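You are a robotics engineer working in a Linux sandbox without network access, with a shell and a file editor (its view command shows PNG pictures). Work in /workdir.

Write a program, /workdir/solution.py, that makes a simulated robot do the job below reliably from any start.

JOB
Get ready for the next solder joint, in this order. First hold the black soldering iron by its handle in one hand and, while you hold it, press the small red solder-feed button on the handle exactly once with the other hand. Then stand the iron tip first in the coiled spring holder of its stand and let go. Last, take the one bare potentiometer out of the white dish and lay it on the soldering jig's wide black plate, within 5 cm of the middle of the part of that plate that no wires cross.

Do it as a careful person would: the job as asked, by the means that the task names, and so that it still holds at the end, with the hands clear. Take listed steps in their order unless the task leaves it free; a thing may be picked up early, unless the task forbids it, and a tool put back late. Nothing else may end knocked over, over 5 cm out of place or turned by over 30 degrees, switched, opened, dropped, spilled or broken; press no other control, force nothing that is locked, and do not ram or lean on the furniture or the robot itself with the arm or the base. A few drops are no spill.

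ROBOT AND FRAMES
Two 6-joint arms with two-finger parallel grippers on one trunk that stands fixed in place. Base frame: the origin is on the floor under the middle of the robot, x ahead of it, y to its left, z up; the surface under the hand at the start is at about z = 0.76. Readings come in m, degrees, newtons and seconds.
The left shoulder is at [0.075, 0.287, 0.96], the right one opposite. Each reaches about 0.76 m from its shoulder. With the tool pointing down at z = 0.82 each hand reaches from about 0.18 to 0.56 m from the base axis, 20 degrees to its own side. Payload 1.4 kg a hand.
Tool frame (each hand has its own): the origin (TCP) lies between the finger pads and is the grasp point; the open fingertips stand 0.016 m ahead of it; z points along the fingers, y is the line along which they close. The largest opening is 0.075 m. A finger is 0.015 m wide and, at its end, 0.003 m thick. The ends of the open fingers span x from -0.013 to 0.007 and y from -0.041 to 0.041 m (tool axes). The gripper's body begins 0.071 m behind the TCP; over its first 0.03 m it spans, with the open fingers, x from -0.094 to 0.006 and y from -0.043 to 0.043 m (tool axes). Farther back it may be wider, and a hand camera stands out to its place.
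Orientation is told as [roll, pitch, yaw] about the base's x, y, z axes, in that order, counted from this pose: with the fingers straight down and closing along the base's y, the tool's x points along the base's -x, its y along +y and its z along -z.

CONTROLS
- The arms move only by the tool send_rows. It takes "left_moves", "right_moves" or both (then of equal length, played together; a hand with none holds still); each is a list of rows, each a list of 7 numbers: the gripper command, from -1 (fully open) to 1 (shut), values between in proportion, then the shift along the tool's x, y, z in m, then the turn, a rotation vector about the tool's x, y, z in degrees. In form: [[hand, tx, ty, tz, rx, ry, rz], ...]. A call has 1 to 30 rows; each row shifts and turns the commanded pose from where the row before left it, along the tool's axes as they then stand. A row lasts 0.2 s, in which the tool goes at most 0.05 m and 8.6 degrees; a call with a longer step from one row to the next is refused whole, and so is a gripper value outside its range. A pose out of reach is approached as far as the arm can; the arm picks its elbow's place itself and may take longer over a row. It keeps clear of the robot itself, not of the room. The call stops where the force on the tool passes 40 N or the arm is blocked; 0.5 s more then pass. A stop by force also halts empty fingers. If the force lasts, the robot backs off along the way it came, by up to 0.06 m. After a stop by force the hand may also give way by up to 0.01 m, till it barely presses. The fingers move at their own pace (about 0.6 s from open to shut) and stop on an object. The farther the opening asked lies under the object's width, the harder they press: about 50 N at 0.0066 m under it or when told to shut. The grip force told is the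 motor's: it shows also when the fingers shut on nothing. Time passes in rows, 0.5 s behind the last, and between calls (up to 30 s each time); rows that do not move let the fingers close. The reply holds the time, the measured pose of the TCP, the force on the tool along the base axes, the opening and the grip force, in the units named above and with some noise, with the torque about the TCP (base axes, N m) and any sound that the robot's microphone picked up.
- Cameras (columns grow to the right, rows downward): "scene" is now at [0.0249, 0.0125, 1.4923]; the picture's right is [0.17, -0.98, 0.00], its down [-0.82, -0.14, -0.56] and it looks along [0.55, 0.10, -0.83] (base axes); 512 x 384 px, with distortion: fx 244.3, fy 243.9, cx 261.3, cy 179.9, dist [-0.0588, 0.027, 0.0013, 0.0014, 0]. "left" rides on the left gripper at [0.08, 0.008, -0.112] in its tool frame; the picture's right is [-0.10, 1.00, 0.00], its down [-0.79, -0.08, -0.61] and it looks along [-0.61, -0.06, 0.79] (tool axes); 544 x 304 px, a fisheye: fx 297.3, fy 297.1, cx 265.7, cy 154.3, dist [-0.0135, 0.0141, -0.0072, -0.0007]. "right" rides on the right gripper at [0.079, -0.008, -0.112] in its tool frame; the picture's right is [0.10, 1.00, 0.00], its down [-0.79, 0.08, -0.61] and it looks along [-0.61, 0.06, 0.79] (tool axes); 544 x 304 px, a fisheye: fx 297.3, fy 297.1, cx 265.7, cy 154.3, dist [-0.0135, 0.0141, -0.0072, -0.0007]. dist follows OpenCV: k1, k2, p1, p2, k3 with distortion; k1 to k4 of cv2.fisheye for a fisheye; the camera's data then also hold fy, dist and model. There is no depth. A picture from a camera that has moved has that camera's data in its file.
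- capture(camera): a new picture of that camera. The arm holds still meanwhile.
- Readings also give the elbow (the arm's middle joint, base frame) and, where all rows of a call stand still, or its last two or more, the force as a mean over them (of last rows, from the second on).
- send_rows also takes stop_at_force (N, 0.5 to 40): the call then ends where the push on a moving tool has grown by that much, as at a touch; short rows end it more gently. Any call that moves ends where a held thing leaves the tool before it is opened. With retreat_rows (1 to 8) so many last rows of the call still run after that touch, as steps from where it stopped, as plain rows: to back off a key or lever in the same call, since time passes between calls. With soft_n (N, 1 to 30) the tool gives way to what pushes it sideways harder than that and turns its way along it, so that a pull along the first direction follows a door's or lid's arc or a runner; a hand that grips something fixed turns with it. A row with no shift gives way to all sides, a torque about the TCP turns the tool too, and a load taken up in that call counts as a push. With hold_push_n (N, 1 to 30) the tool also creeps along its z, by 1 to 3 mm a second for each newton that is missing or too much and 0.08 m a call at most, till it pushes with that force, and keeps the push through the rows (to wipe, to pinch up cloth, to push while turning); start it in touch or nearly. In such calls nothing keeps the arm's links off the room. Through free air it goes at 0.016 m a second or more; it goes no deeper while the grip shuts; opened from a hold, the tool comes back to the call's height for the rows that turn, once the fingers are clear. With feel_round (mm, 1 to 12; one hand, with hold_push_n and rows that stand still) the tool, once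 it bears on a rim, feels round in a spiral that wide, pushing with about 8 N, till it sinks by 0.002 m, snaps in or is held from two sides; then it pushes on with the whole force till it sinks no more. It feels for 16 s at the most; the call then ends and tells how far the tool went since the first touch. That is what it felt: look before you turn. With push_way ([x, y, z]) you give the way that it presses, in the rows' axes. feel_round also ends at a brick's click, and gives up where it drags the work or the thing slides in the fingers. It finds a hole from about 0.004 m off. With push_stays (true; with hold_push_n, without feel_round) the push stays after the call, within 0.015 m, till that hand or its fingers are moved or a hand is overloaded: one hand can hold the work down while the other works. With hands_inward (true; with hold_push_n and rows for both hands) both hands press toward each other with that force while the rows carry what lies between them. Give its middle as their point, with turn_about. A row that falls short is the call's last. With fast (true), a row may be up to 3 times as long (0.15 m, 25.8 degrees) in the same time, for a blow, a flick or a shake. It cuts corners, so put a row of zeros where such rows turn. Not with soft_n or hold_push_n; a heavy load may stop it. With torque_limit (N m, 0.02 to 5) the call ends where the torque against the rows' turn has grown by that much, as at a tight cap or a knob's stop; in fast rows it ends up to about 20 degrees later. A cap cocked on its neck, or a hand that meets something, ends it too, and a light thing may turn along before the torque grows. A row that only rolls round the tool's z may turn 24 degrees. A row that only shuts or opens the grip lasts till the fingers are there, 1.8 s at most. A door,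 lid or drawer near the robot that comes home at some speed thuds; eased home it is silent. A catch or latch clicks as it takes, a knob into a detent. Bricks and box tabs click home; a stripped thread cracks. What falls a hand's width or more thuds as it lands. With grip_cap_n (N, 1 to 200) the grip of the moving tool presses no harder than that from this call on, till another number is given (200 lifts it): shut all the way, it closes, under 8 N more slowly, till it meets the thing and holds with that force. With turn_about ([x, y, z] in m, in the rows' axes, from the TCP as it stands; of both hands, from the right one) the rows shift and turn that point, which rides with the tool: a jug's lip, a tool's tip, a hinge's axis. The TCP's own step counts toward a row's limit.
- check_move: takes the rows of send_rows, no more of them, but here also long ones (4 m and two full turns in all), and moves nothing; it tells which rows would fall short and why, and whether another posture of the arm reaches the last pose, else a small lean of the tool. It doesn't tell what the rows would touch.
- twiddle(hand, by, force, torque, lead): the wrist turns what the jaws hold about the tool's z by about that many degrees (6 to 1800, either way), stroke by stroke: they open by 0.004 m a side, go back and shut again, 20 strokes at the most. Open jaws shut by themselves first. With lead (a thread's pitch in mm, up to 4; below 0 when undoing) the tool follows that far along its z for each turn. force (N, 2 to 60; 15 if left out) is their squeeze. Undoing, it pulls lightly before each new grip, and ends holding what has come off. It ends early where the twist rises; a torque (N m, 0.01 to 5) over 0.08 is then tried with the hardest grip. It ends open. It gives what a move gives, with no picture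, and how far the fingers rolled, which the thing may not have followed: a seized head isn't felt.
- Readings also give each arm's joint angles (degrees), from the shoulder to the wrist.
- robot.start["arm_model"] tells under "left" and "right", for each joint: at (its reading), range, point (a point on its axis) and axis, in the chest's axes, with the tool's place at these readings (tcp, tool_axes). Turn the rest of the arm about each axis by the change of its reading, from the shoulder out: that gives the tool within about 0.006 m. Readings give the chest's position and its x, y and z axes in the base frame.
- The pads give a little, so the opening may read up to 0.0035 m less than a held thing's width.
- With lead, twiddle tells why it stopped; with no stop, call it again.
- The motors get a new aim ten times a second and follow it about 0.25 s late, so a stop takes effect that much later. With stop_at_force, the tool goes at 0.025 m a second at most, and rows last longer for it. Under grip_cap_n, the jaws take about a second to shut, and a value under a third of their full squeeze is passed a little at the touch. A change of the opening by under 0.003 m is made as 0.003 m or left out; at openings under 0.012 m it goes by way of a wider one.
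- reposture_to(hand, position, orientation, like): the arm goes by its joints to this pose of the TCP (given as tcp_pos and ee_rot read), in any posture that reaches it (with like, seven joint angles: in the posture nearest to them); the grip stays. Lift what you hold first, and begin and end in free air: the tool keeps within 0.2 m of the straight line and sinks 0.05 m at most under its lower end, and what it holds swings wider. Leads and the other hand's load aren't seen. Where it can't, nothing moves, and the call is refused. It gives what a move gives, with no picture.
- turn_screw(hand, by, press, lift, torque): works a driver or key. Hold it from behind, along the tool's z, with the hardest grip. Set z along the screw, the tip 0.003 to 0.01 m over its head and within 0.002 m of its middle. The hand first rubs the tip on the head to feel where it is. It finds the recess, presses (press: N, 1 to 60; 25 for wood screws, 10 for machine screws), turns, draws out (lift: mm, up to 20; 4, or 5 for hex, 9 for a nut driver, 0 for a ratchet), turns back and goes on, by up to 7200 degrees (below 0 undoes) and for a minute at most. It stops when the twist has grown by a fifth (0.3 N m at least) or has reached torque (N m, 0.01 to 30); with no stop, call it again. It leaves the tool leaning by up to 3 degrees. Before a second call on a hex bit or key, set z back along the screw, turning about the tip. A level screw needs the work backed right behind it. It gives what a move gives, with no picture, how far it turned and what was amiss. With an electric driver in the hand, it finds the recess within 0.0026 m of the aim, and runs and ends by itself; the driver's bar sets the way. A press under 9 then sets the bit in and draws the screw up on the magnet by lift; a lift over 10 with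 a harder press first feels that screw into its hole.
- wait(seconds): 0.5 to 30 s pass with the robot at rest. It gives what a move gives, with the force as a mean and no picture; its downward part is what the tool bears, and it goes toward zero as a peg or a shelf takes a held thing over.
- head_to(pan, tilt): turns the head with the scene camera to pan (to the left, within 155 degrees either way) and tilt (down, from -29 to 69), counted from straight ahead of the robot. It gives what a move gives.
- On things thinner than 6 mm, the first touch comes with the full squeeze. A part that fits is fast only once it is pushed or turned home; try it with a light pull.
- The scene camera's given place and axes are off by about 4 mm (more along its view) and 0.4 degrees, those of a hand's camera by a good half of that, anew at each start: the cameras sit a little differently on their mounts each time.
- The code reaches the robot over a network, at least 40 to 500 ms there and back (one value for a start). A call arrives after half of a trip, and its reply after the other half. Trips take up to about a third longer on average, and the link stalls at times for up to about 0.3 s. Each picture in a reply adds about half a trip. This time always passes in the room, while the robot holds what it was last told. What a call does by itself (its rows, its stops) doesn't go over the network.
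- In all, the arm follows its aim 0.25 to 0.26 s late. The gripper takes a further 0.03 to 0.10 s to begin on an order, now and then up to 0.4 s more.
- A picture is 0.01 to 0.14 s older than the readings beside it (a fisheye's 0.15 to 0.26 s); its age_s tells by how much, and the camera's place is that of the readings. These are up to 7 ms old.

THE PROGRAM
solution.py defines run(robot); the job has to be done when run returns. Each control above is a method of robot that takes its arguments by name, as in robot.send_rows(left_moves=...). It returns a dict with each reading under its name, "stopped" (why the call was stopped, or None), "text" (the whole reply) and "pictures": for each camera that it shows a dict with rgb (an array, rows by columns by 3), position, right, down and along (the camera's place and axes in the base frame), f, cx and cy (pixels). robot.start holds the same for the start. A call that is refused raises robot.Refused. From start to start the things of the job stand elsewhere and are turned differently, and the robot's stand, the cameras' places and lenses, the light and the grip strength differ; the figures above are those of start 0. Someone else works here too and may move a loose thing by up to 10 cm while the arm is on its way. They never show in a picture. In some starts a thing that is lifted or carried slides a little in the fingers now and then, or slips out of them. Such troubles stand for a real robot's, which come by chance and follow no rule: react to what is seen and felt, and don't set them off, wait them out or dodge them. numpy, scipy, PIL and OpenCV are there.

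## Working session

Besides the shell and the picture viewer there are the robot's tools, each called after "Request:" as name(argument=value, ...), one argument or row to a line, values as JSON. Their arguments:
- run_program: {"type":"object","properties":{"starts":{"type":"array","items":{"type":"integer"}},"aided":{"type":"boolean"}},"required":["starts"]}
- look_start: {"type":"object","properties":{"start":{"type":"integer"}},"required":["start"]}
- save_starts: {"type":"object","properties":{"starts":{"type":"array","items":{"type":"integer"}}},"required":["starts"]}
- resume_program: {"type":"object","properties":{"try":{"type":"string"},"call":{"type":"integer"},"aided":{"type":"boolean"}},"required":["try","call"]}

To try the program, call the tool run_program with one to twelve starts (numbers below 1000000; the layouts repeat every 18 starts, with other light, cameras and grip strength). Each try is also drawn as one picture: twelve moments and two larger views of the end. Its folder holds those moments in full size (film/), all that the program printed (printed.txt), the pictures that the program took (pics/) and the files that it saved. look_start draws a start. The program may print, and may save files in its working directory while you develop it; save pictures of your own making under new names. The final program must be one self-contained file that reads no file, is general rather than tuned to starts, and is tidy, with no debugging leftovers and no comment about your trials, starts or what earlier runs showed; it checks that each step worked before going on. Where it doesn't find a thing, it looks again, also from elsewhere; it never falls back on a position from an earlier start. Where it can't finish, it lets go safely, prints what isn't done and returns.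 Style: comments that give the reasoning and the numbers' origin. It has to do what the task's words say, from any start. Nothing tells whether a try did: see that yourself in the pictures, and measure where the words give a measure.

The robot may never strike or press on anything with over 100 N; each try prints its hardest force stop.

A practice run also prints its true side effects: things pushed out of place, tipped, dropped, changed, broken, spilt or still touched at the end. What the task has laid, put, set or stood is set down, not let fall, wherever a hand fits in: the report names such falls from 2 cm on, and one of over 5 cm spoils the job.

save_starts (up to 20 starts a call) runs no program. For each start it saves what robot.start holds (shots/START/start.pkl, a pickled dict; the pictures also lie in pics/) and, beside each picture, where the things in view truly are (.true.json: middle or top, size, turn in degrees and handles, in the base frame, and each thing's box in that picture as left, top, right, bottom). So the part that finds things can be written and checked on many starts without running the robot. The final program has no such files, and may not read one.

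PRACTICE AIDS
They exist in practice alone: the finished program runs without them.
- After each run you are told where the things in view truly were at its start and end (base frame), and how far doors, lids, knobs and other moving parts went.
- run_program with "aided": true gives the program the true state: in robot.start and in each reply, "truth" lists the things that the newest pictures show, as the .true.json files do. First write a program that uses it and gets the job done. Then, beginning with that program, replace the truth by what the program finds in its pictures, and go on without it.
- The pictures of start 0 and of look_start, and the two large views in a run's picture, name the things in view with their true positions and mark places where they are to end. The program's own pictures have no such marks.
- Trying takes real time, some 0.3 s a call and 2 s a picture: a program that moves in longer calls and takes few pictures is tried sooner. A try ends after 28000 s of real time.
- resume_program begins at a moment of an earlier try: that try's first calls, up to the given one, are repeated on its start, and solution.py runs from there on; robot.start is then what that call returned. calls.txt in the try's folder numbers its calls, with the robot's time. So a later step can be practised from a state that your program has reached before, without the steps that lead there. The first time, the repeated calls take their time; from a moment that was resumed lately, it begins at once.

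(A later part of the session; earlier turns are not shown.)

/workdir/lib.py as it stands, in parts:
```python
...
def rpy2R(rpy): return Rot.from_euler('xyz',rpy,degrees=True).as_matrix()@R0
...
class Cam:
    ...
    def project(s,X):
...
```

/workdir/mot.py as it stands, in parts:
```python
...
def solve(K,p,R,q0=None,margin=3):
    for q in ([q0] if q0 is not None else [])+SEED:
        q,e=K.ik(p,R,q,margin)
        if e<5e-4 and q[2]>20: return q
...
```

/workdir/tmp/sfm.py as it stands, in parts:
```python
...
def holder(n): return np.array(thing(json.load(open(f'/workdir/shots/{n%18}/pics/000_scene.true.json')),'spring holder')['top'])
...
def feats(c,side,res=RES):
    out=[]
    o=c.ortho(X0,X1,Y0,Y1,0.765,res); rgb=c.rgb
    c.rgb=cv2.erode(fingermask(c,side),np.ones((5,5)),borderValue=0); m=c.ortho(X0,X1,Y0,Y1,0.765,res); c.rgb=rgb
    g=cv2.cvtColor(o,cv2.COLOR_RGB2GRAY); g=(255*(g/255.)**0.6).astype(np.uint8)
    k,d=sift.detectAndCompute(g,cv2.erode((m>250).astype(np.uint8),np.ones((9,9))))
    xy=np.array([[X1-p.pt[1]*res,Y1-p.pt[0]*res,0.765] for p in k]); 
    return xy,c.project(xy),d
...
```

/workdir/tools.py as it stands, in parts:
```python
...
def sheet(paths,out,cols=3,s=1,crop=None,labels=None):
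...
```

```bash
mkdir -p /workdir/src; cd /workdir; cat > src/a_geom.py <<'E'
"""Get ready for the next solder joint.

The right hand picks the iron up, the left presses its feed button once, the right stands the
iron in its coil, and the left moves the potentiometer from the dish to the jig's plate.

The head camera is coarse but true, so it says roughly where things are. The hands truly lie
millimetres and degrees from their readings, so each fine step is measured with a hand camera,
between the very two things that have to meet.
"""
import cv2
import numpy as np
from scipy.spatial.transform import Rotation

UP = np.array([0.0, 0.0, 1.0])

# Sizes and heights of the things (m), measured on the bench, whose top is at 0.76.
BENCH_Z = 0.76
IRON_Z = 0.771           # the lying iron's axis
BUTTON_OVER_AXIS = 0.013
BUTTON_LENGTH = 0.014    # along the iron; it is 0.008 wide
TIP_AHEAD = 0.114        # from the button's middle to the tip
MOUTH_Z = 0.842          # the coil's top turn
MOUTH_RADIUS = 0.013
COIL_DEPTH = 0.069       # from the mouth down to where the tip rests
POT_Z = 0.773            # the middle of the potentiometer's can, which is 0.014 wide
DISH_Z = 0.763           # the dish's floor
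PLATE_Z = 0.779

# The robot's hands, in tool axes.
FINGERTIP = np.array([-0.003, 0.0, 0.016])    # the middle of the shut fingers' end
FULL_OPENING = 0.075


class Trouble(Exception):
    """A step didn't work out; the text says what was seen or felt."""


# ---------------------------------------------------------------------------- geometry

def unit(v):
    v = np.asarray(v, float)
    return v / np.linalg.norm(v, axis=-1, keepdims=True)


def flat(v):
    return np.asarray(v, float) * [1, 1, 0]


def level(degrees):
    """The level unit vector with this heading."""
    return np.array([np.cos(np.radians(degrees)), np.sin(np.radians(degrees)), 0.0])


def heading(v):
    return np.degrees(np.arctan2(v[1], v[0]))


def turned(axis, degrees):
    return cv2.Rodrigues(unit(axis) * np.radians(degrees))[0]


def turn_between(a, b):
    """The rotation vector (degrees, in a's axes) that takes orientation a to b."""
    return Rotation.from_matrix(a.T @ b).as_rotvec(degrees=True)


def tool_axes(ahead, above, angle):
    """Tool axes with the fingers `angle` off `ahead`, away from `above`, the camera ahead."""
    c, s = np.cos(np.radians(angle)), np.sin(np.radians(angle))
    x, z = s * ahead + c * above, c * ahead - s * above
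    return np.column_stack([x, np.cross(z, x), z])


class Picture:
    """A picture with its camera's lens and place."""

    def __init__(self, data):
        self.rgb = np.asarray(data["rgb"], np.float32)
        self.place = np.array(data["position"], float)
        self.axes = np.array([data["right"], data["down"], data["along"]], float).T
        self.focal = np.array([data["f"], data["fy"]])
        self.centre = np.array([data["cx"], data["cy"]])
        self.dist = np.array(data["dist"], float)
        self.fisheye = data["model"] == "fisheye"

    def _bend(self, ideal):
        """The lens: ideal image coordinates (angles, for a fisheye) to distorted ones."""
        a, b = ideal[..., 0], ideal[..., 1]
        r2 = a * a + b * b
        if self.fisheye:
            return ideal * np.polyval([*self.dist[::-1], 1], r2)[..., None]
        k1, k2, p1, p2, k3 = self.dist
        gain = np.polyval([k3, k2, k1, 1], r2)
        return np.stack([a * gain + 2 * p1 * a * b + p2 * (r2 + 2 * a * a),
                         b * gain + 2 * p2 * a * b + p1 * (r2 + 2 * b * b)], -1)

    def pixel(self, points):
        seen = (np.asarray(points, float) - self.place) @ self.axes
        across, depth = seen[..., :2], seen[..., 2:]
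        if self.fisheye:
            radius = np.linalg.norm(across, axis=-1, keepdims=True) + 1e-12
            ideal = across * np.arctan2(radius, depth) / radius
        else:
            ideal = across / np.maximum(depth, 1e-3)
        return self._bend(ideal) * self.focal + self.centre

    def ray(self, pixels):
        bent = (np.asarray(pixels, float) - self.centre) / self.focal
        ideal = bent.copy()
        for _ in range(8):
            ideal += bent - self._bend(ideal)
        radius = np.linalg.norm(ideal, axis=-1, keepdims=True) + 1e-12
        depth = radius / np.tan(radius) if self.fisheye else np.ones_like(radius)
        return unit(np.concatenate([ideal, depth], -1)) @ self.axes.T

    def at_height(self, pixels, z):
        """Where the pixels' rays meet the level z."""
        ray = self.ray(pixels)
        return self.place + ray * (z - self.place[2]) / ray[..., 2:]

    def sample(self, points, image=None):
        """The picture (or an image of its size) at a grid of points; zero outside it."""
        at = np.clip(self.pixel(points), -9, 9999).astype(np.float32)
        image = self.rgb if image is None else image.astype(np.float32)
        return cv2.remap(image, at[..., 0], at[..., 1], cv2.INTER_LINEAR)
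E
cat > src/b_vision.py <<'E'


# ------------------------------------------------------------------------------ vision
# Light and exposure vary, so brightness is only compared by ratios (differences of logs).

def shade(rgb):
    """Log brightness. Green parts black things best from the green mat."""
    return np.log(rgb[..., 1] + 6)


def redness(rgb):
    """About 0 for grey, 0.2 for brass or cardboard, 0.4 and more for the button."""
    red, other = rgb[..., 0], np.maximum(rgb[..., 1], rgb[..., 2])
    return (red - other) / (red + other + 12)


def greenness(rgb):
    """About 0 for grey, 0.3 and more for the mat."""
    return (rgb[..., 1] - rgb[..., 0]) / (rgb[..., 1] + rgb[..., 0] + 12)


class TopView:
    """A picture redrawn from above on a level plane, where shapes have their true sizes."""

    def __init__(self, picture, middle, half, z, step, usable=None):
        self.step = step
        nx, ny = (np.broadcast_to(half, 2) / step).astype(int)
        x, y = np.mgrid[-nx:nx + 1, -ny:ny + 1] * step
        self.points = np.stack([x + middle[0], y + middle[1], np.full(x.shape, z)], -1)
        self.rgb = picture.sample(self.points)
        usable = np.ones(picture.rgb.shape[:2]) if usable is None else usable
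        self.seen = (picture.sample(self.points, usable) > 0.99).astype(np.float32)

    def stencil(self, half, degrees=0.0):
        """Coordinates along and across a heading, from which to cut shapes."""
        n = int(half / self.step) + 1
        x, y = np.mgrid[-n:n + 1, -n:n + 1] * self.step
        c, s, _ = level(degrees)
        return c * x + s * y, c * y - s * x

    def mean(self, image, shape):
        """The image's mean over the shape put at each point; NaN if mostly unseen."""
        kernel = shape.astype(np.float32) / shape.sum()
        total, part = (cv2.filter2D(a.astype(np.float32), -1, kernel,
                                    borderType=cv2.BORDER_CONSTANT)
                       for a in (image * self.seen, self.seen))
        return np.where(part > 0.3, total / np.maximum(part, 0.3), np.nan)

    def ring(self, image, inner, outer, sectors=8):
        """The means over the sectors of a ring round each point."""
        u, v = self.stencil(outer)
        sector = (np.arctan2(v, u) / (2 * np.pi) * sectors + 0.5) % sectors // 1
        band = within(np.hypot(u, v), inner, outer)
        return np.array([self.mean(image, band & (sector == i)) for i in range(sectors)])

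    def disc(self, image, radius):
        return self.mean(image, np.hypot(*self.stencil(radius)) <= radius)

    def peaks(self, score, least, apart=0.03):
        """The indices of the score's local peaks over `least`, best first."""
        score = np.nan_to_num(score, nan=-9.0).astype(np.float32)
        size = 2 * int(apart / self.step) + 1
        top = (score == cv2.dilate(score, np.ones((size, size)))) & (score > least)
        return sorted(map(tuple, np.argwhere(top)), key=lambda index: -score[index])


def within(values, low, high):
    return (values >= low) & (values <= high)


def bench_view(picture, z, step):
    """All of the bench that an arm can reach."""
    return TopView(picture, (0.47, 0.0), (0.33, 0.56), z, step)
E
cat > build.sh <<'E'
#!/bin/sh
cd /workdir; cat src/[a-z]_*.py > job.py
E
chmod +x build.sh; ./build.sh
cat > tmp/data.py <<'E'
import sys,json,pickle,glob; sys.path.insert(0,'/workdir')
from job import *
from tools import sheet
np.set_printoptions(precision=3,suppress=True,linewidth=170)
SS=[1,2,3,4,5,6,7,9,11,13,15,17]
L={s:pickle.load(open(f'/workdir/runs/008_start{s}/log.pkl','rb')) for s in SS}
def T(s):
    t=json.load(open(f'/workdir/shots/{s%18}/pics/000_scene.true.json')); t=t['things'] if isinstance(t,dict) else t
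    d={}
    for x in t: d.setdefault(x['name'],x)
    h=np.array(d['spring holder']['top'])
    return dict(hold=h,mouth=h+[0,0,0.065],pot=h+[-0.044,0.402,-0.004],plate=h+[-0.184,0.211,0.002],dish=h+[-0.044,0.425,0],btn=np.array(d['solder feed button']['centre']),yaw=d['soldering iron']['yaw'])
def load(path):
    d=json.load(open(path[:-4]+'.json')); d['rgb']=cv2.imread(path)[...,::-1].copy(); return Picture(d)
def pics(run,s=None):
    d=glob.glob(f'/workdir/runs/{run:03d}_start{"*" if s is None else s}')[0]
    return sorted(glob.glob(d+'/pics/*.png'))
def u8(a): return np.clip(a,0,255).astype(np.uint8)
E
cat > tmp/t1.py <<'E'
from data import *
import time
def mouth(pic):
    v=bench_view(pic,MOUTH_Z,0.002); s=shade(v.rgb)
    core=v.disc(s,0.008); ring=v.ring(s,0.014,0.020)
    sc=np.sort(ring,0)[:3].mean(0)-core
    white=np.percentile(s,95)
    return v,sc,core-white,ring.mean(0)-white
for s in SS:
    pic=Picture(L[s][0]['pic']); v,sc,c,r=mouth(pic)
    print(s,[(f'{sc[i]:.2f} {c[i]:.1f} {r[i]:.1f}',np.round((v.points[i]-T(s)['mouth'])[:2]*1000)) for i in v.peaks(sc,0.2)[:4]])
E
cd tmp; python3 t1.py
```

```text
1 [('2.31 -3.2 -0.8', array([8., 0.])), ('1.19 -2.0 nan', array([  18., -338.])), ('1.07 -1.2 -0.1', array([ -22., -242.])), ('1.02 -1.2 -0.1', array([  50., -246.]))]
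2 [('1.81 -2.9 -1.0', array([ 8., -8.])), ('1.17 -1.4 -0.1', array([ -26., -252.])), ('1.02 -1.3 -0.2', array([  44., -258.])), ('0.96 -1.4 -0.3', array([-258.,   94.]))]
3 [('1.76 -2.7 -0.8', array([16.,  4.])), ('0.92 -2.2 -0.9', array([  22., -336.])), ('0.91 -1.4 -0.3', array([-254.,   98.])), ('0.79 -0.9 -0.1', array([ -22., -242.]))]
4 [('1.92 -2.9 -0.8', array([12., -6.])), ('0.99 -1.1 -0.1', array([ -32., -254.])), ('0.92 -1.4 -0.3', array([-266.,   90.])), ('0.92 -1.1 -0.1', array([  38., -258.]))]
5 [('1.89 -2.9 -0.9', array([8., 4.])), ('0.96 -1.1 -0.1', array([ -40., -242.])), ('0.94 -2.4 -1.0', array([  14., -334.])), ('0.93 -1.4 -0.3', array([-274.,   98.]))]
6 [('1.88 -3.0 -0.9', array([2., 4.])), ('1.22 -2.1 nan', array([   8., -330.])), ('0.94 -1.1 -0.1', array([ -32., -234.])), ('0.92 -1.4 -0.3', array([-260.,  104.]))]
7 [('2.05 -3.0 -0.8', array([6., 6.])), ('0.97 -1.0 0.0', array([ -38., -244.])), ('0.96 -1.1 -0.1', array([  32., -248.])), ('0.90 -1.4 -0.4', array([-270.,   94.]))]
9 [('1.87 -2.9 -0.9', array([10.,  2.])), ('0.92 -1.0 -0.1', array([ -30., -244.])), ('0.87 -1.4 -0.4', array([-260.,   98.])), ('0.86 -2.1 -0.9', array([  18., -362.]))]
11 [('2.33 -3.3 -0.8', array([6., 4.])), ('1.11 -1.3 -0.1', array([ -26., -250.])), ('0.91 -1.1 -0.1', array([  44., -254.])), ('0.82 -1.3 -0.4', array([-258.,   88.]))]
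13 [('1.87 -3.0 -1.0', array([-0.,  2.])), ('1.10 -1.3 -0.1', array([ -30., -244.])), ('0.90 -1.5 -0.4', array([-258.,   96.])), ('0.89 -1.2 -0.2', array([  40., -248.]))]
15 [('2.35 -3.2 -0.8', array([12.,  8.])), ('1.46 -1.5 0.0', array([ -26., -244.])), ('1.25 -2.9 -1.0', array([   8., -260.])), ('1.18 -1.4 -0.0', array([  44., -246.]))]
17 [('1.97 -3.1 -0.9', array([ 4., -4.])), ('1.26 -2.2 nan', array([   8., -342.])), ('1.23 -1.5 -0.2', array([ -32., -246.])), ('1.18 -1.5 -0.3', array([  38., -250.]))]
```

```bash
cd /workdir; cat > tmp/pnp.py <<'E'
import sys; sys.path.insert(0,'/workdir'); sys.path.insert(0,'/workdir/tmp')
import sfm, lib, pickle, copy, numpy as np, cv2
from scipy.optimize import least_squares
X,D,XI,_=pickle.load(open('/workdir/tmp/map.pkl','rb'))
def truecam(d,s,side):
    """corrected lib.Cam in the start's own frame"""
    off=sfm.HOLD0-sfm.holder(s); c=lib.Cam(d); c.p=c.p+off
    xy,uv,des=sfm.feats(c,side)
    mm=cv2.BFMatcher().match(des,D); g=np.array([(m.queryIdx,XI[m.trainIdx]) for m in mm if m.distance<300])
    g=g[np.linalg.norm(xy[g[:,0],:2]-X[g[:,1],:2],axis=1)<0.12]
    r=c.ray(uv[g[:,0]])@c.R; n=r[:,:2]/r[:,2:]
    ok,rv_,tv,inl=cv2.solvePnPRansac(X[g[:,1]],n,np.eye(3),None,reprojectionError=0.006,iterationsCount=1000,flags=cv2.SOLVEPNP_SQPNP)
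    if not ok or len(inl)<12: return None
    inl=inl.ravel(); R=cv2.Rodrigues(rv_)[0]; c.R=R.T; c.p=(-R.T@tv).ravel()
    def mv(x):
        k=copy.copy(c); k.p=c.p+x[:3]; k.R=lib.rv(x[3:])@c.R; return k
    c=mv(least_squares(lambda x:(mv(x).project(X[g[inl,1]])-uv[g[inl,0]]).ravel(),np.zeros(6),loss='cauchy').x)
    c.p=c.p-off; c.n=len(inl); return c
E
cat > tmp/t2.py <<'E'
from data import *
from pnp import truecam
rays=[]
for s in SS:
  for i in (0,1,10):
    if i>=len(L[s]): continue
    e=L[s][i]; c=truecam(e['pic'],s,e['cam'])
    if c is None: continue
    pic=Picture(e['pic']); pic.place=c.p; pic.axes=c.R
    v=TopView(pic,T(s)['mouth'],0.04,MOUTH_Z,0.0005); sh=shade(v.rgb)
    sc=np.sort(v.ring(sh,0.013,0.018),0)[:4].mean(0)-v.disc(sh,0.010); sc[~(v.disc(v.seen,0.01)>0)]=np.nan
    p=v.peaks(sc,1.0)
    if not p: continue
    P=v.points[p[0]]; d=unit(P-c.p); print(s,e['cam'],c.n,f'{sc[p[0]]:.2f}',(P-T(s)['mouth'])[:2]*1000,d)
    rays.append((P-T(s)['mouth'],d))
A=sum(np.eye(3)-np.outer(d,d) for p,d in rays); b=sum((np.eye(3)-np.outer(d,d))@p for p,d in rays); print(np.linalg.solve(A,b)*1000)
E
cd tmp; python3 t2.py
```

```text
1 scene 256 2.10 [4.5 1.5] [ 0.5404 -0.2623 -0.7995]
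1 right 19 2.33 [4.  5.5] [ 0.8023  0.0532 -0.5945]
2 scene 207 1.60 [5.  1.5] [ 0.581  -0.2535 -0.7734]
3 scene 135 1.45 [4.  0.5] [ 0.6244 -0.1871 -0.7584]
3 right 64 2.11 [5.  1.5] [ 0.7995  0.0952 -0.593 ]
3 left 13 1.91 [4.5 3. ] [ 0.3637 -0.82   -0.4419]
4 scene 221 1.70 [4.  1.5] [ 0.6587 -0.1846 -0.7294]
4 right 56 1.84 [6. 2.] [ 0.792  -0.007  -0.6104]
5 scene 176 1.64 [4. 1.] [ 0.6873 -0.1725 -0.7056]
5 right 23 2.06 [2. 2.] [ 0.8261  0.0421 -0.5619]
6 scene 181 1.60 [4.5 1. ] [ 0.5867 -0.2597 -0.7671]
7 scene 224 1.85 [4.5 1. ] [ 0.6658 -0.1303 -0.7346]
7 right 61 2.17 [5.  1.5] [ 0.7844 -0.0094 -0.6202]
9 scene 210 1.64 [4.5 1.5] [ 0.6315 -0.1897 -0.7518]
9 left 12 1.99 [ 4. -1.] [ 0.3568 -0.7968 -0.4876]
11 scene 230 2.07 [4.  1.5] [ 0.6034 -0.0734 -0.794 ]
11 right 67 2.29 [5.5 1. ] [ 0.8057  0.0907 -0.5853]
13 scene 199 1.67 [4.5 1. ] [ 0.5448 -0.2052 -0.8131]
13 right 17 1.72 [6.  3.5] [ 0.7802  0.0091 -0.6255]
13 left 13 1.61 [4.  1.5] [ 0.1319 -0.8506 -0.5089]
15 scene 288 2.20 [3.5 1.5] [ 0.6352 -0.1339 -0.7607]
15 right 42 2.47 [6. 1.] [ 0.7478  0.106  -0.6554]
17 scene 285 1.89 [4.  0.5] [ 0.5813 -0.2584 -0.7716]
[3.7663 1.7188 0.7387]
```

```bash
cd /workdir; cat >> src/b_vision.py <<'E'


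def clear_of_fingers(picture, gap):
    """The pixels of a hand picture that the hand's own fingers and body leave free."""
    # The fingers' outline as read off the pictures, with a margin: their inner edges lie
    # 2 px from the middle column for each mm of half the gap, and the body fills the foot.
    free = np.ones(picture.rgb.shape[:2], np.uint8)
    free[232:] = 0
    inner = gap / 2 * 2000 - 14
    for side in (-1, 1):
        outline = [(inner, 96), (inner + 34, 96), (inner + 150, 240), (inner - 8, 240)]
        cv2.fillPoly(free, [np.int32([(266 + side * u, v) for u, v in outline])], 0)
    return free


def iron_fit(view, axis_at, degrees):
    """How well an iron whose button lies at this index of the view fits each heading.

    The handle is black from 0.085 behind the button to 0.018 before it and 0.019 wide, and
    the feed hose adds 0.007 on its left; beyond the nut, 0.05 ahead, there is only a barrel.
    """
    ahead = np.array([level(d)[:2] for d in degrees])[:, None, None]
    left = ahead[..., ::-1] * [-1, 1]
    brightness = shade(view.rgb)

    def strip(along, across):
        at = axis_at + (ahead * np.array(along)[:, None, None]
                        + left * np.array(across)[:, None]) / view.step
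        at = at.reshape(len(degrees), -1, 2).astype(np.float32)
        seen, value = (cv2.remap(a, at[..., 1], at[..., 0], cv2.INTER_LINEAR)
                       .reshape(len(degrees), len(along), -1) for a in (view.seen, brightness))
        return np.where(seen.min(-1) > 0.99, value.mean(-1), np.nan)

    handle = np.r_[-0.085:-0.011:0.004, 0.011:0.019:0.004]
    black = strip(handle, [-0.006, -0.003, 0.0, 0.003, 0.006])
    steps = [strip(handle, [-0.013, -0.016]) - black, strip(handle, [0.021, 0.024]) - black]
    # A step of 0.5 (the mat is 1.6 times as bright) is a full vote; white paper gets no more.
    votes = np.nan_to_num(np.clip(steps, -0.5, 0.5) / 0.5, nan=0.2)
    return 0.6 * votes[0].mean(-1) + 0.4 * votes[1].mean(-1)


def find_irons(view, degrees=np.arange(0.0, 360.0, 1.5)):
    """Red spots on black handles in a view at the button's height: (place, heading), best first."""
    red = redness(view.rgb)
    spot = view.disc(red, 0.004) - np.sort(np.nan_to_num(view.ring(red, 0.011, 0.016)), 0)[-3]
    found = []
    for index in view.peaks(spot, 0.05, apart=0.012)[:60]:
        i, j = index
        n = int(0.011 / view.step)
        near = np.s_[max(i - n, 0):i + n + 1, max(j - n, 0):j + n + 1]
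        weight = np.clip(red[near] - red[near].max() / 2, 0, 0.08) * view.seen[near] + 1e-9
        place = np.average(view.points[near], (0, 1), weight[..., None] * np.ones(3))
        fit = iron_fit(view, (place - view.points[0, 0])[:2] / view.step, degrees)
        best = degrees[np.argmax(fit)]
        # The fit's top is a few degrees wide: take its middle.
        off = (degrees - best + 180) % 360 - 180
        weight = np.clip(fit - fit.max() + 0.1, 0, None) * (abs(off) < 15)
        found.append((fit.max() + min(spot[index], 0.25), place, best + np.average(off, None, weight),fit.max(),spot[index]))
    return [f for f in sorted(found, key=lambda f: -f[0])]
E
./build.sh; cat > tmp/t3.py <<'E'
from data import *
import time
for s in SS:
    t0=time.time(); pic=Picture(L[s][0]['pic']); t=T(s)
    f=find_irons(bench_view(pic,0.784,0.002))
    print(s,'head',f'{time.time()-t0:.1f}s',[(f'{a[3]:.2f} {a[4]:.2f}',np.round((a[1]-t['btn'])[:2]*1000),round(a[2]-t['yaw'],1)) for a in f[:3]])
    for i in (1,3):
        e=L[s][i]; pic=Picture(e['pic'])
        f=find_irons(TopView(pic,t['btn'],0.2,0.784,0.001,clear_of_fingers(pic,e['read']['right_finger_gap'])))
        print('   hand',[(f'{a[3]:.2f} {a[4]:.2f}',np.round((a[1]-t['btn'])[:2]*1000),round(a[2]-t['yaw'],1)) for a in f[:2]])
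ims=[]
for s,i in ((1,1),(4,3),(13,3),(7,4),(13,4),(4,2)):
    e=L[s][i]; pic=Picture(e['pic']); m=clear_of_fingers(pic,e['read'][e['cam']+'_finger_gap']); a=pic.rgb.copy(); a[m==0,2]+=60; ims.append(u8(a))
sheet(ims,'a.png',3)
E
cd tmp; python3 t3.py
```

```text
1 head 0.4s [('0.96 0.30', array([5., 1.]), np.float64(-3.9)), ('0.92 0.19', array([ 19., -78.]), np.float64(188.1)), ('0.85 0.32', array([339., -57.]), np.float64(169.0))]
   hand [('0.91 0.39', array([-10.,   7.]), np.float64(183.5)), ('0.88 0.07', array([-25.,  88.]), np.float64(-3.2))]
   hand [('0.76 0.32', array([ 3., 10.]), np.float64(-4.9)), ('0.73 0.17', array([ 11., -71.]), np.float64(180.3))]
2 head 0.4s [('0.99 0.27', array([-1., -6.]), np.float64(-4.7)), ('0.97 0.18', array([-40., -78.]), np.float64(183.9)), ('0.99 0.10', array([-24., -42.]), np.float64(182.2))]
   hand [('0.94 0.41', array([2., 1.]), np.float64(179.9)), ('0.96 0.08', array([39., 72.]), np.float64(-1.1))]
   hand [('0.69 0.36', array([ 3., -9.]), np.float64(-6.2)), ('0.68 0.23', array([-38., -77.]), np.float64(176.7))]
3 head 0.3s [('0.98 0.24', array([8., 5.]), np.float64(-2.9)), ('0.93 0.13', array([ 41., -80.]), np.float64(187.7)), ('0.94 0.10', array([ 20., -33.]), np.float64(185.3))]
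   hand [('0.94 0.41', array([ 8., -0.]), np.float64(0.2)), ('0.92 0.19', array([ 35., -79.]), np.float64(184.1))]
   hand [('0.71 0.37', array([ 3., -8.]), np.float64(2.9)), ('0.79 0.08', array([ 16., -42.]), np.float64(184.6))]
4 head 0.3s [('1.00 0.24', array([ 3., -5.]), np.float64(-4.7)), ('0.93 0.16', array([ 28., -89.]), np.float64(184.2)), ('0.94 0.07', array([194., 767.]), np.float64(67.3))]
   hand [('0.92 0.41', array([-6.,  2.]), np.float64(184.5)), ('0.98 0.08', array([-34.,  79.]), np.float64(3.1))]
   hand [('0.74 0.35', array([-4.,  1.]), np.float64(3.1)), ('0.83 0.08', array([191.,   2.]), np.float64(206.3))]
5 head 0.3s [('0.97 0.23', array([-1.,  5.]), np.float64(-5.2)), ('0.98 0.19', array([ 13., -70.]), np.float64(183.7)), ('1.00 0.10', array([206., 797.]), np.float64(72.9))]
   hand [('0.84 0.42', array([-5.,  5.]), np.float64(184.4)), ('0.92 0.09', array([-28.,  84.]), np.float64(4.5))]
   hand [('0.74 0.36', array([-1.,  4.]), np.float64(2.3)), ('0.72 0.09', array([195.,  30.]), np.float64(197.9))]
6 head 0.2s [('0.95 0.23', array([-3.,  8.]), np.float64(-4.6)), ('0.99 0.10', array([-26., -36.]), np.float64(183.6)), ('0.81 0.31', array([352., -40.]), np.float64(202.1))]
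   hand [('0.86 0.44', array([2., 2.]), np.float64(184.4)), ('0.91 0.10', array([30., 80.]), np.float64(3.0))]
   hand [('0.72 0.40', array([ 2., -3.]), np.float64(-0.3)), ('0.75 0.10', array([-14., -50.]), np.float64(189.1))]
7 head 0.2s [('0.99 0.27', array([-2.,  6.]), np.float64(-6.9)), ('0.96 0.09', array([  2., -52.]), np.float64(180.6)), ('0.88 0.15', array([ 12., -84.]), np.float64(186.8))]
   hand [('0.92 0.45', array([-4.,  6.]), np.float64(183.4)), ('0.98 0.11', array([-20.,  87.]), np.float64(0.2))]
   hand [('0.73 0.40', array([-3.,  1.]), np.float64(2.5)), ('0.77 0.06', array([  4., -43.]), np.float64(182.8))]
9 head 0.3s [('0.96 0.25', array([2., 3.]), np.float64(-5.3)), ('0.94 0.15', array([ -8., -77.]), np.float64(186.1)), ('0.97 0.11', array([ -8., -60.]), np.float64(184.1))]
   hand [('0.93 0.43', array([6., 5.]), np.float64(190.5)), ('0.93 0.11', array([  5., -36.]), np.float64(187.7))]
   hand [('0.69 0.38', array([-10.,   4.]), np.float64(8.7)), ('0.70 0.18', array([ -6., -84.]), np.float64(187.0))]
11 head 0.3s [('0.96 0.28', array([1., 3.]), np.float64(-5.4)), ('1.00 0.10', array([  26., -110.]), np.float64(185.9)), ('0.93 0.16', array([ 19., -75.]), np.float64(1.1))]
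   hand [('0.73 0.43', array([-6., -2.]), np.float64(181.0)), ('0.71 0.09', array([-26.,  76.]), np.float64(-0.3))]
   hand [('0.73 0.36', array([-0., -1.]), np.float64(-0.6)), ('0.80 0.10', array([190.,  35.]), np.float64(204.1))]
13 head 0.4s [('0.96 0.29', array([-6.,  2.]), np.float64(-3.8)), ('0.97 0.13', array([ -5., -40.]), np.float64(2.2)), ('0.95 0.15', array([  2., -98.]), np.float64(187.5))]
   hand [('0.80 0.41', array([ 3., -2.]), np.float64(183.0)), ('0.96 0.06', array([  7., -40.]), np.float64(185.2))]
   hand [('0.71 0.35', array([-6., -8.]), np.float64(7.2)), ('0.76 0.06', array([ -3., -41.]), np.float64(182.3))]
15 head 0.3s [('0.93 0.26', array([5., 7.]), np.float64(-8.4)), ('0.92 0.14', array([ 12., -78.]), np.float64(187.8)), ('0.94 0.09', array([  4., -27.]), np.float64(-0.9))]
   hand [('0.88 0.39', array([2., 2.]), np.float64(186.2)), ('0.84 0.19', array([ 15., -76.]), np.float64(185.2))]
   hand [('0.72 0.36', array([ 1., -0.]), np.float64(0.7)), ('0.68 0.19', array([  8., -76.]), np.float64(181.5))]
17 head 0.4s [('0.99 0.28', array([-4., -1.]), np.float64(-4.9)), ('0.95 0.14', array([-50., -71.]), np.float64(183.6)), ('0.77 0.33', array([342., -85.]), np.float64(210.4))]
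   hand [('0.93 0.40', array([1., 1.]), np.float64(185.4)), ('0.90 0.06', array([-16., -36.]), np.float64(184.4))]
   hand [('0.73 0.35', array([-3.,  1.]), np.float64(3.9)), ('0.79 0.06', array([11., 35.]), np.float64(5.3))]
```

View /workdir/tmp/a.png

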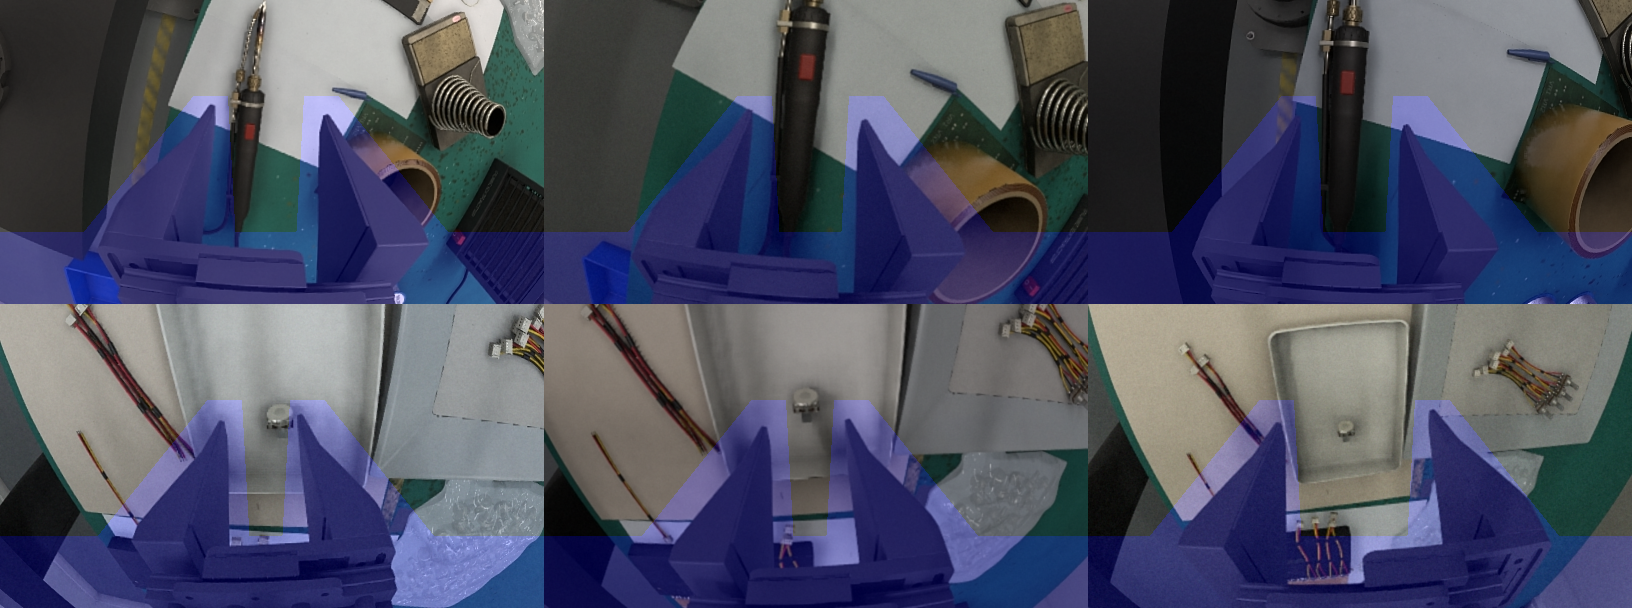

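```bash
cd /workdir; python3 - <<'E'
import re
s=open('src/a_geom.py').read()
s=s.replace('''        self.fisheye = data["model"] == "fisheye"
''','''        self.fisheye = data["model"] == "fisheye"
        self.free = np.ones(self.rgb.shape[:2], np.float32)

    def hide_hand(self, tcp, axes, gap):
        """Mark the pixels that the camera's own fingers and gripper body fill."""
        for side in (-1, 1):
            # A finger is a wedge, from its end to the gripper's body; 2 mm are added all round.
            corners = [(x, side * (gap / 2 + y), z) for z, xs, ys in (
                (0.019, (-0.012, 0.007), (-0.002, 0.006)),
                (-0.055, (-0.05, 0.007), (-0.002, 0.034))) for x in xs for y in ys]
            outline = self.pixel(tcp + np.array(corners) @ axes.T)
            cv2.fillConvexPoly(self.free, cv2.convexHull(np.int32(outline)), 0)
        self.free[int(self.pixel(tcp + axes @ [-0.06, 0, -0.05])[1]):, 80:-80] = 0
''')
s=s.replace('''        image = self.rgb if image is None else image.astype(np.float32)
        return cv2.remap(image, at[..., 0], at[..., 1], cv2.INTER_LINEAR)
''','''        return [cv2.remap(image, at[..., 0], at[..., 1], cv2.INTER_LINEAR)
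                for image in (self.rgb, self.free)]
''').replace('''    def sample(self, points, image=None):
        """The picture (or an image of its size) at a grid of points; zero outside it."""
''','''    def sample(self, points):
        """The colours at a grid of points, and how freely each is seen (0 to 1)."""
''')
open('src/a_geom.py','w').write(s)
s=open('src/b_vision.py').read()
s=s[:s.index('def clear_of_fingers')]
s=s.replace("z, step, usable=None):","z, step):").replace('''        self.rgb = picture.sample(self.points)
        usable = np.ones(picture.rgb.shape[:2]) if usable is None else usable
        self.seen = (picture.sample(self.points, usable) > 0.99).astype(np.float32)
''','''        self.picture = picture
        self.rgb, free = picture.sample(self.points)
        self.seen = (free > 0.99).astype(np.float32)
''')
s+='''def iron_fit(picture, button, degrees):
    """How well an iron with this button fits each heading; about 1 at best.

    The handle is black from 0.085 behind the button to 0.018 before it and 0.019 wide, and
    the feed hose adds 0.007 on its left. A bright band and a brass nut lie 0.02 to 0.05 ahead.
    """
    ahead = np.array([level(d) for d in degrees])[:, None, None]
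    left = np.cross(UP, ahead)

    def strip(along, across):
        points = (button - UP * BUTTON_OVER_AXIS + ahead * np.array(along)[:, None, None]
                  + left * np.array(across)[:, None])
        rgb, free = picture.sample(points.reshape(len(degrees), -1, 3))
        return np.where(free > 0.99, shade(rgb), np.nan).reshape(points.shape[:-1]).mean(-1)

    def vote(step):
        # The mat is 0.5 brighter than the handle; white paper counts no more than that.
        return np.nan_to_num(np.clip(step / 0.5, -1, 1), nan=0.2).mean(-1)

    handle = np.r_[-0.085:-0.012:0.004, 0.012:0.018:0.003]
    black = strip(handle, [-0.0075, -0.005, -0.002, 0.002, 0.005])
    beside_button = np.fmin(black[:, -3], black[:, -1])[:, None]
    return (0.4 * vote(strip(handle, [-0.012, -0.014]) - black)
            + 0.2 * vote(strip(handle, [0.020, 0.023]) - black)
            + 0.3 * vote(0.5 - 1.5 * abs(black - beside_button))
            + 0.2 * vote(strip([0.023, 0.025, 0.040, 0.044, 0.048], [-0.002, 0.002]) - beside_button))


def find_irons(view, degrees=np.arange(0.0, 360.0, 1.5)):
    """Red spots on black handles in a view at the button's height: (place, heading), best first."""
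    red = redness(view.rgb)
    spot = view.disc(red, 0.004) - np.sort(np.nan_to_num(view.ring(red, 0.011, 0.016)), 0)[-3]
    found = []
    for i, j in view.peaks(spot, 0.12, apart=0.012)[:60]:
        n = int(0.011 / view.step)
        near = np.s_[max(i - n, 0):i + n + 1, max(j - n, 0):j + n + 1]
        weight = np.clip(red[near] - red[near].max() / 2, 0, 0.08) * view.seen[near] + 1e-9
        place = np.average(view.points[near].reshape(-1, 3), 0, weight.ravel())
        fit = iron_fit(view.picture, place, degrees)
        best = degrees[np.argmax(fit)]
        # The fit's top is a few degrees wide: take its middle.
        off = (degrees - best + 180) % 360 - 180
        weight = np.clip(fit - fit.max() + 0.06, 0, None) * (abs(off) < 15)
        found.append((fit.max() + min(spot[i, j], 0.3), place, best + np.average(off, 0, weight),fit.max(),spot[i,j]))
    return [f for f in sorted(found, key=lambda f: -f[0])]
'''
open('src/b_vision.py','w').write(s)
E
./build.sh; cat >> tmp/data.py <<'E'
from lib import rpy2R
def P(e):
    pic=Picture(e['pic']); h=e['cam']
    if h!='scene': pic.hide_hand(np.array(e['read'][h+'_tcp_pos']),rpy2R(e['read'][h+'_ee_rot']),e['read'][h+'_finger_gap'])
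    return pic
E
cat > tmp/t3.py <<'E'
from data import *
from pnp import truecam
def fm(f,t): return ' | '.join(f"{a[3]:.2f} {a[4]:.2f} {np.round((a[1]-t['btn'])[:2]*1000)} {(a[2]-t['yaw']+180)%360-180:.1f}" for a in f[:2])
for s in SS:
    pic=P(L[s][0]); t=T(s)
    print(s,'head',fm(find_irons(bench_view(pic,0.784,0.002)),t),end=' ')
    for i in (1,3):
        print('\n   hand' if i==1 else '    hover',fm(find_irons(TopView(P(L[s][i]),t['btn'],0.2,0.784,0.001)),t),end='')
    print()
ims=[]
for s,i in ((1,1),(4,3),(13,3),(7,4),(13,4),(4,2)):
    pic=P(L[s][i]); a=pic.rgb.copy(); a[pic.free==0,2]+=60; ims.append(u8(a))
sheet(ims,'a.png',3)
E
cd tmp; python3 t3.py
```

```text
1 head 0.89 0.30 [5. 1.] 0.9 | 0.92 0.19 [ 19. -78.] -175.9 
   hand 0.93 0.39 [-10.   7.] -2.9 | 0.90 0.19 [  5. -86.] -174.9    hover 0.90 0.23 [ 17. -90.] -176.0 | 0.77 0.32 [ 3. 10.] -1.7
2 head 1.00 0.27 [-1. -6.] 2.0 | 0.97 0.18 [-40. -78.] 176.1 
   hand 0.87 0.41 [2. 1.] -1.3 | 0.62 0.21 [-38. -70.] -179.4    hover 0.92 0.36 [ 3. -9.] -0.7 | 0.73 0.20 [-39. -78.] 177.1
3 head 0.95 0.41 [316. 822.] -107.5 | 0.86 0.24 [8. 5.] 1.9 
   hand 0.93 0.41 [ 8. -0.] 0.2 | 0.94 0.22 [ 42. -94.] -176.5    hover 0.88 0.37 [ 3. -8.] 2.6 | 0.83 0.21 [ 33. -90.] -176.9
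4 head 0.92 0.24 [ 3. -5.] 2.4 | 1.00 0.16 [ 28. -89.] 177.4 
   hand 1.01 0.41 [-6.  2.] -0.1 | 0.88 0.20 [ 22. -76.] -174.0    hover 0.85 0.35 [-4.  1.] 2.0 | 0.58 0.20 [ 24. -86.] -177.5
5 head 0.98 0.43 [304. 808.] -98.1 | 0.98 0.23 [-1.  5.] 1.3 
   hand 0.92 0.42 [-5.  5.] 1.4 | 0.83 0.22 [ 20. -75.] -170.0    hover 0.74 0.36 [-1.  4.] 3.1 | 0.72 0.22 [ 16. -81.] -179.8
6 head 0.98 0.23 [-3.  8.] 2.6 | 1.00 0.12 [-36. -74.] -179.7 
   hand 0.85 0.44 [2. 2.] 1.7 | 0.70 0.14 [-27. -74.] -173.6    hover 0.88 0.40 [ 2. -3.] 3.4 | 0.82 0.14 [-29. -89.] -173.4
7 head 0.93 0.27 [-2.  6.] 0.6 | 0.96 0.15 [ 12. -84.] 178.1 
   hand 0.97 0.45 [-4.  6.] -1.1 | 0.88 0.20 [ 11. -83.] -177.1    hover 0.81 0.40 [-3.  1.] 2.0 | 0.79 0.19 [ 12. -90.] -178.1
9 head 0.94 0.25 [2. 3.] 2.9 | 0.91 0.28 [276. 808.] -74.5 
   hand 0.78 0.43 [6. 5.] 12.1 | 0.75 0.25 [  14. -103.] -166.5    hover 0.79 0.38 [-10.   4.] 11.8 | 0.84 0.23 [  -2. -101.] -166.1
11 head 0.94 0.28 [1. 3.] -1.7 | 0.90 0.16 [ 19. -75.] -175.1 
   hand 0.94 0.43 [-6. -2.] -2.3 | 0.89 0.18 [ 10. -79.] -176.2    hover 0.87 0.36 [-0. -1.] 0.0 | 0.77 0.17 [ 12. -83.] 177.6
13 head 0.87 0.29 [-6.  2.] -0.0 | 0.85 0.31 [315. 801.] -86.4 
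   hand 0.91 0.41 [ 3. -2.] 5.4 | 0.74 0.22 [ 16. -96.] -172.8    hover 0.83 0.35 [-6. -8.] 5.5 | 0.83 0.19 [  5. -97.] -174.4
15 head 0.93 0.26 [5. 7.] -4.7 | 1.03 0.14 [ 12. -78.] -178.5 
   hand 0.97 0.39 [2. 2.] 0.0 | 0.92 0.21 [ 16. -83.] -172.4    hover 0.94 0.22 [ 16. -97.] -173.1 | 0.86 0.36 [ 1. -0.] 2.2
17 head 1.00 0.28 [-4. -1.] 2.7 | 0.96 0.12 [291. 787.] -55.3 
   hand 0.94 0.40 [1. 1.] 6.5 | 0.56 0.13 [-35. -76.] -170.4    hover 0.88 0.35 [-3.  1.] 7.6 | 0.51 0.20 [ 192. -107.] -78.4
```

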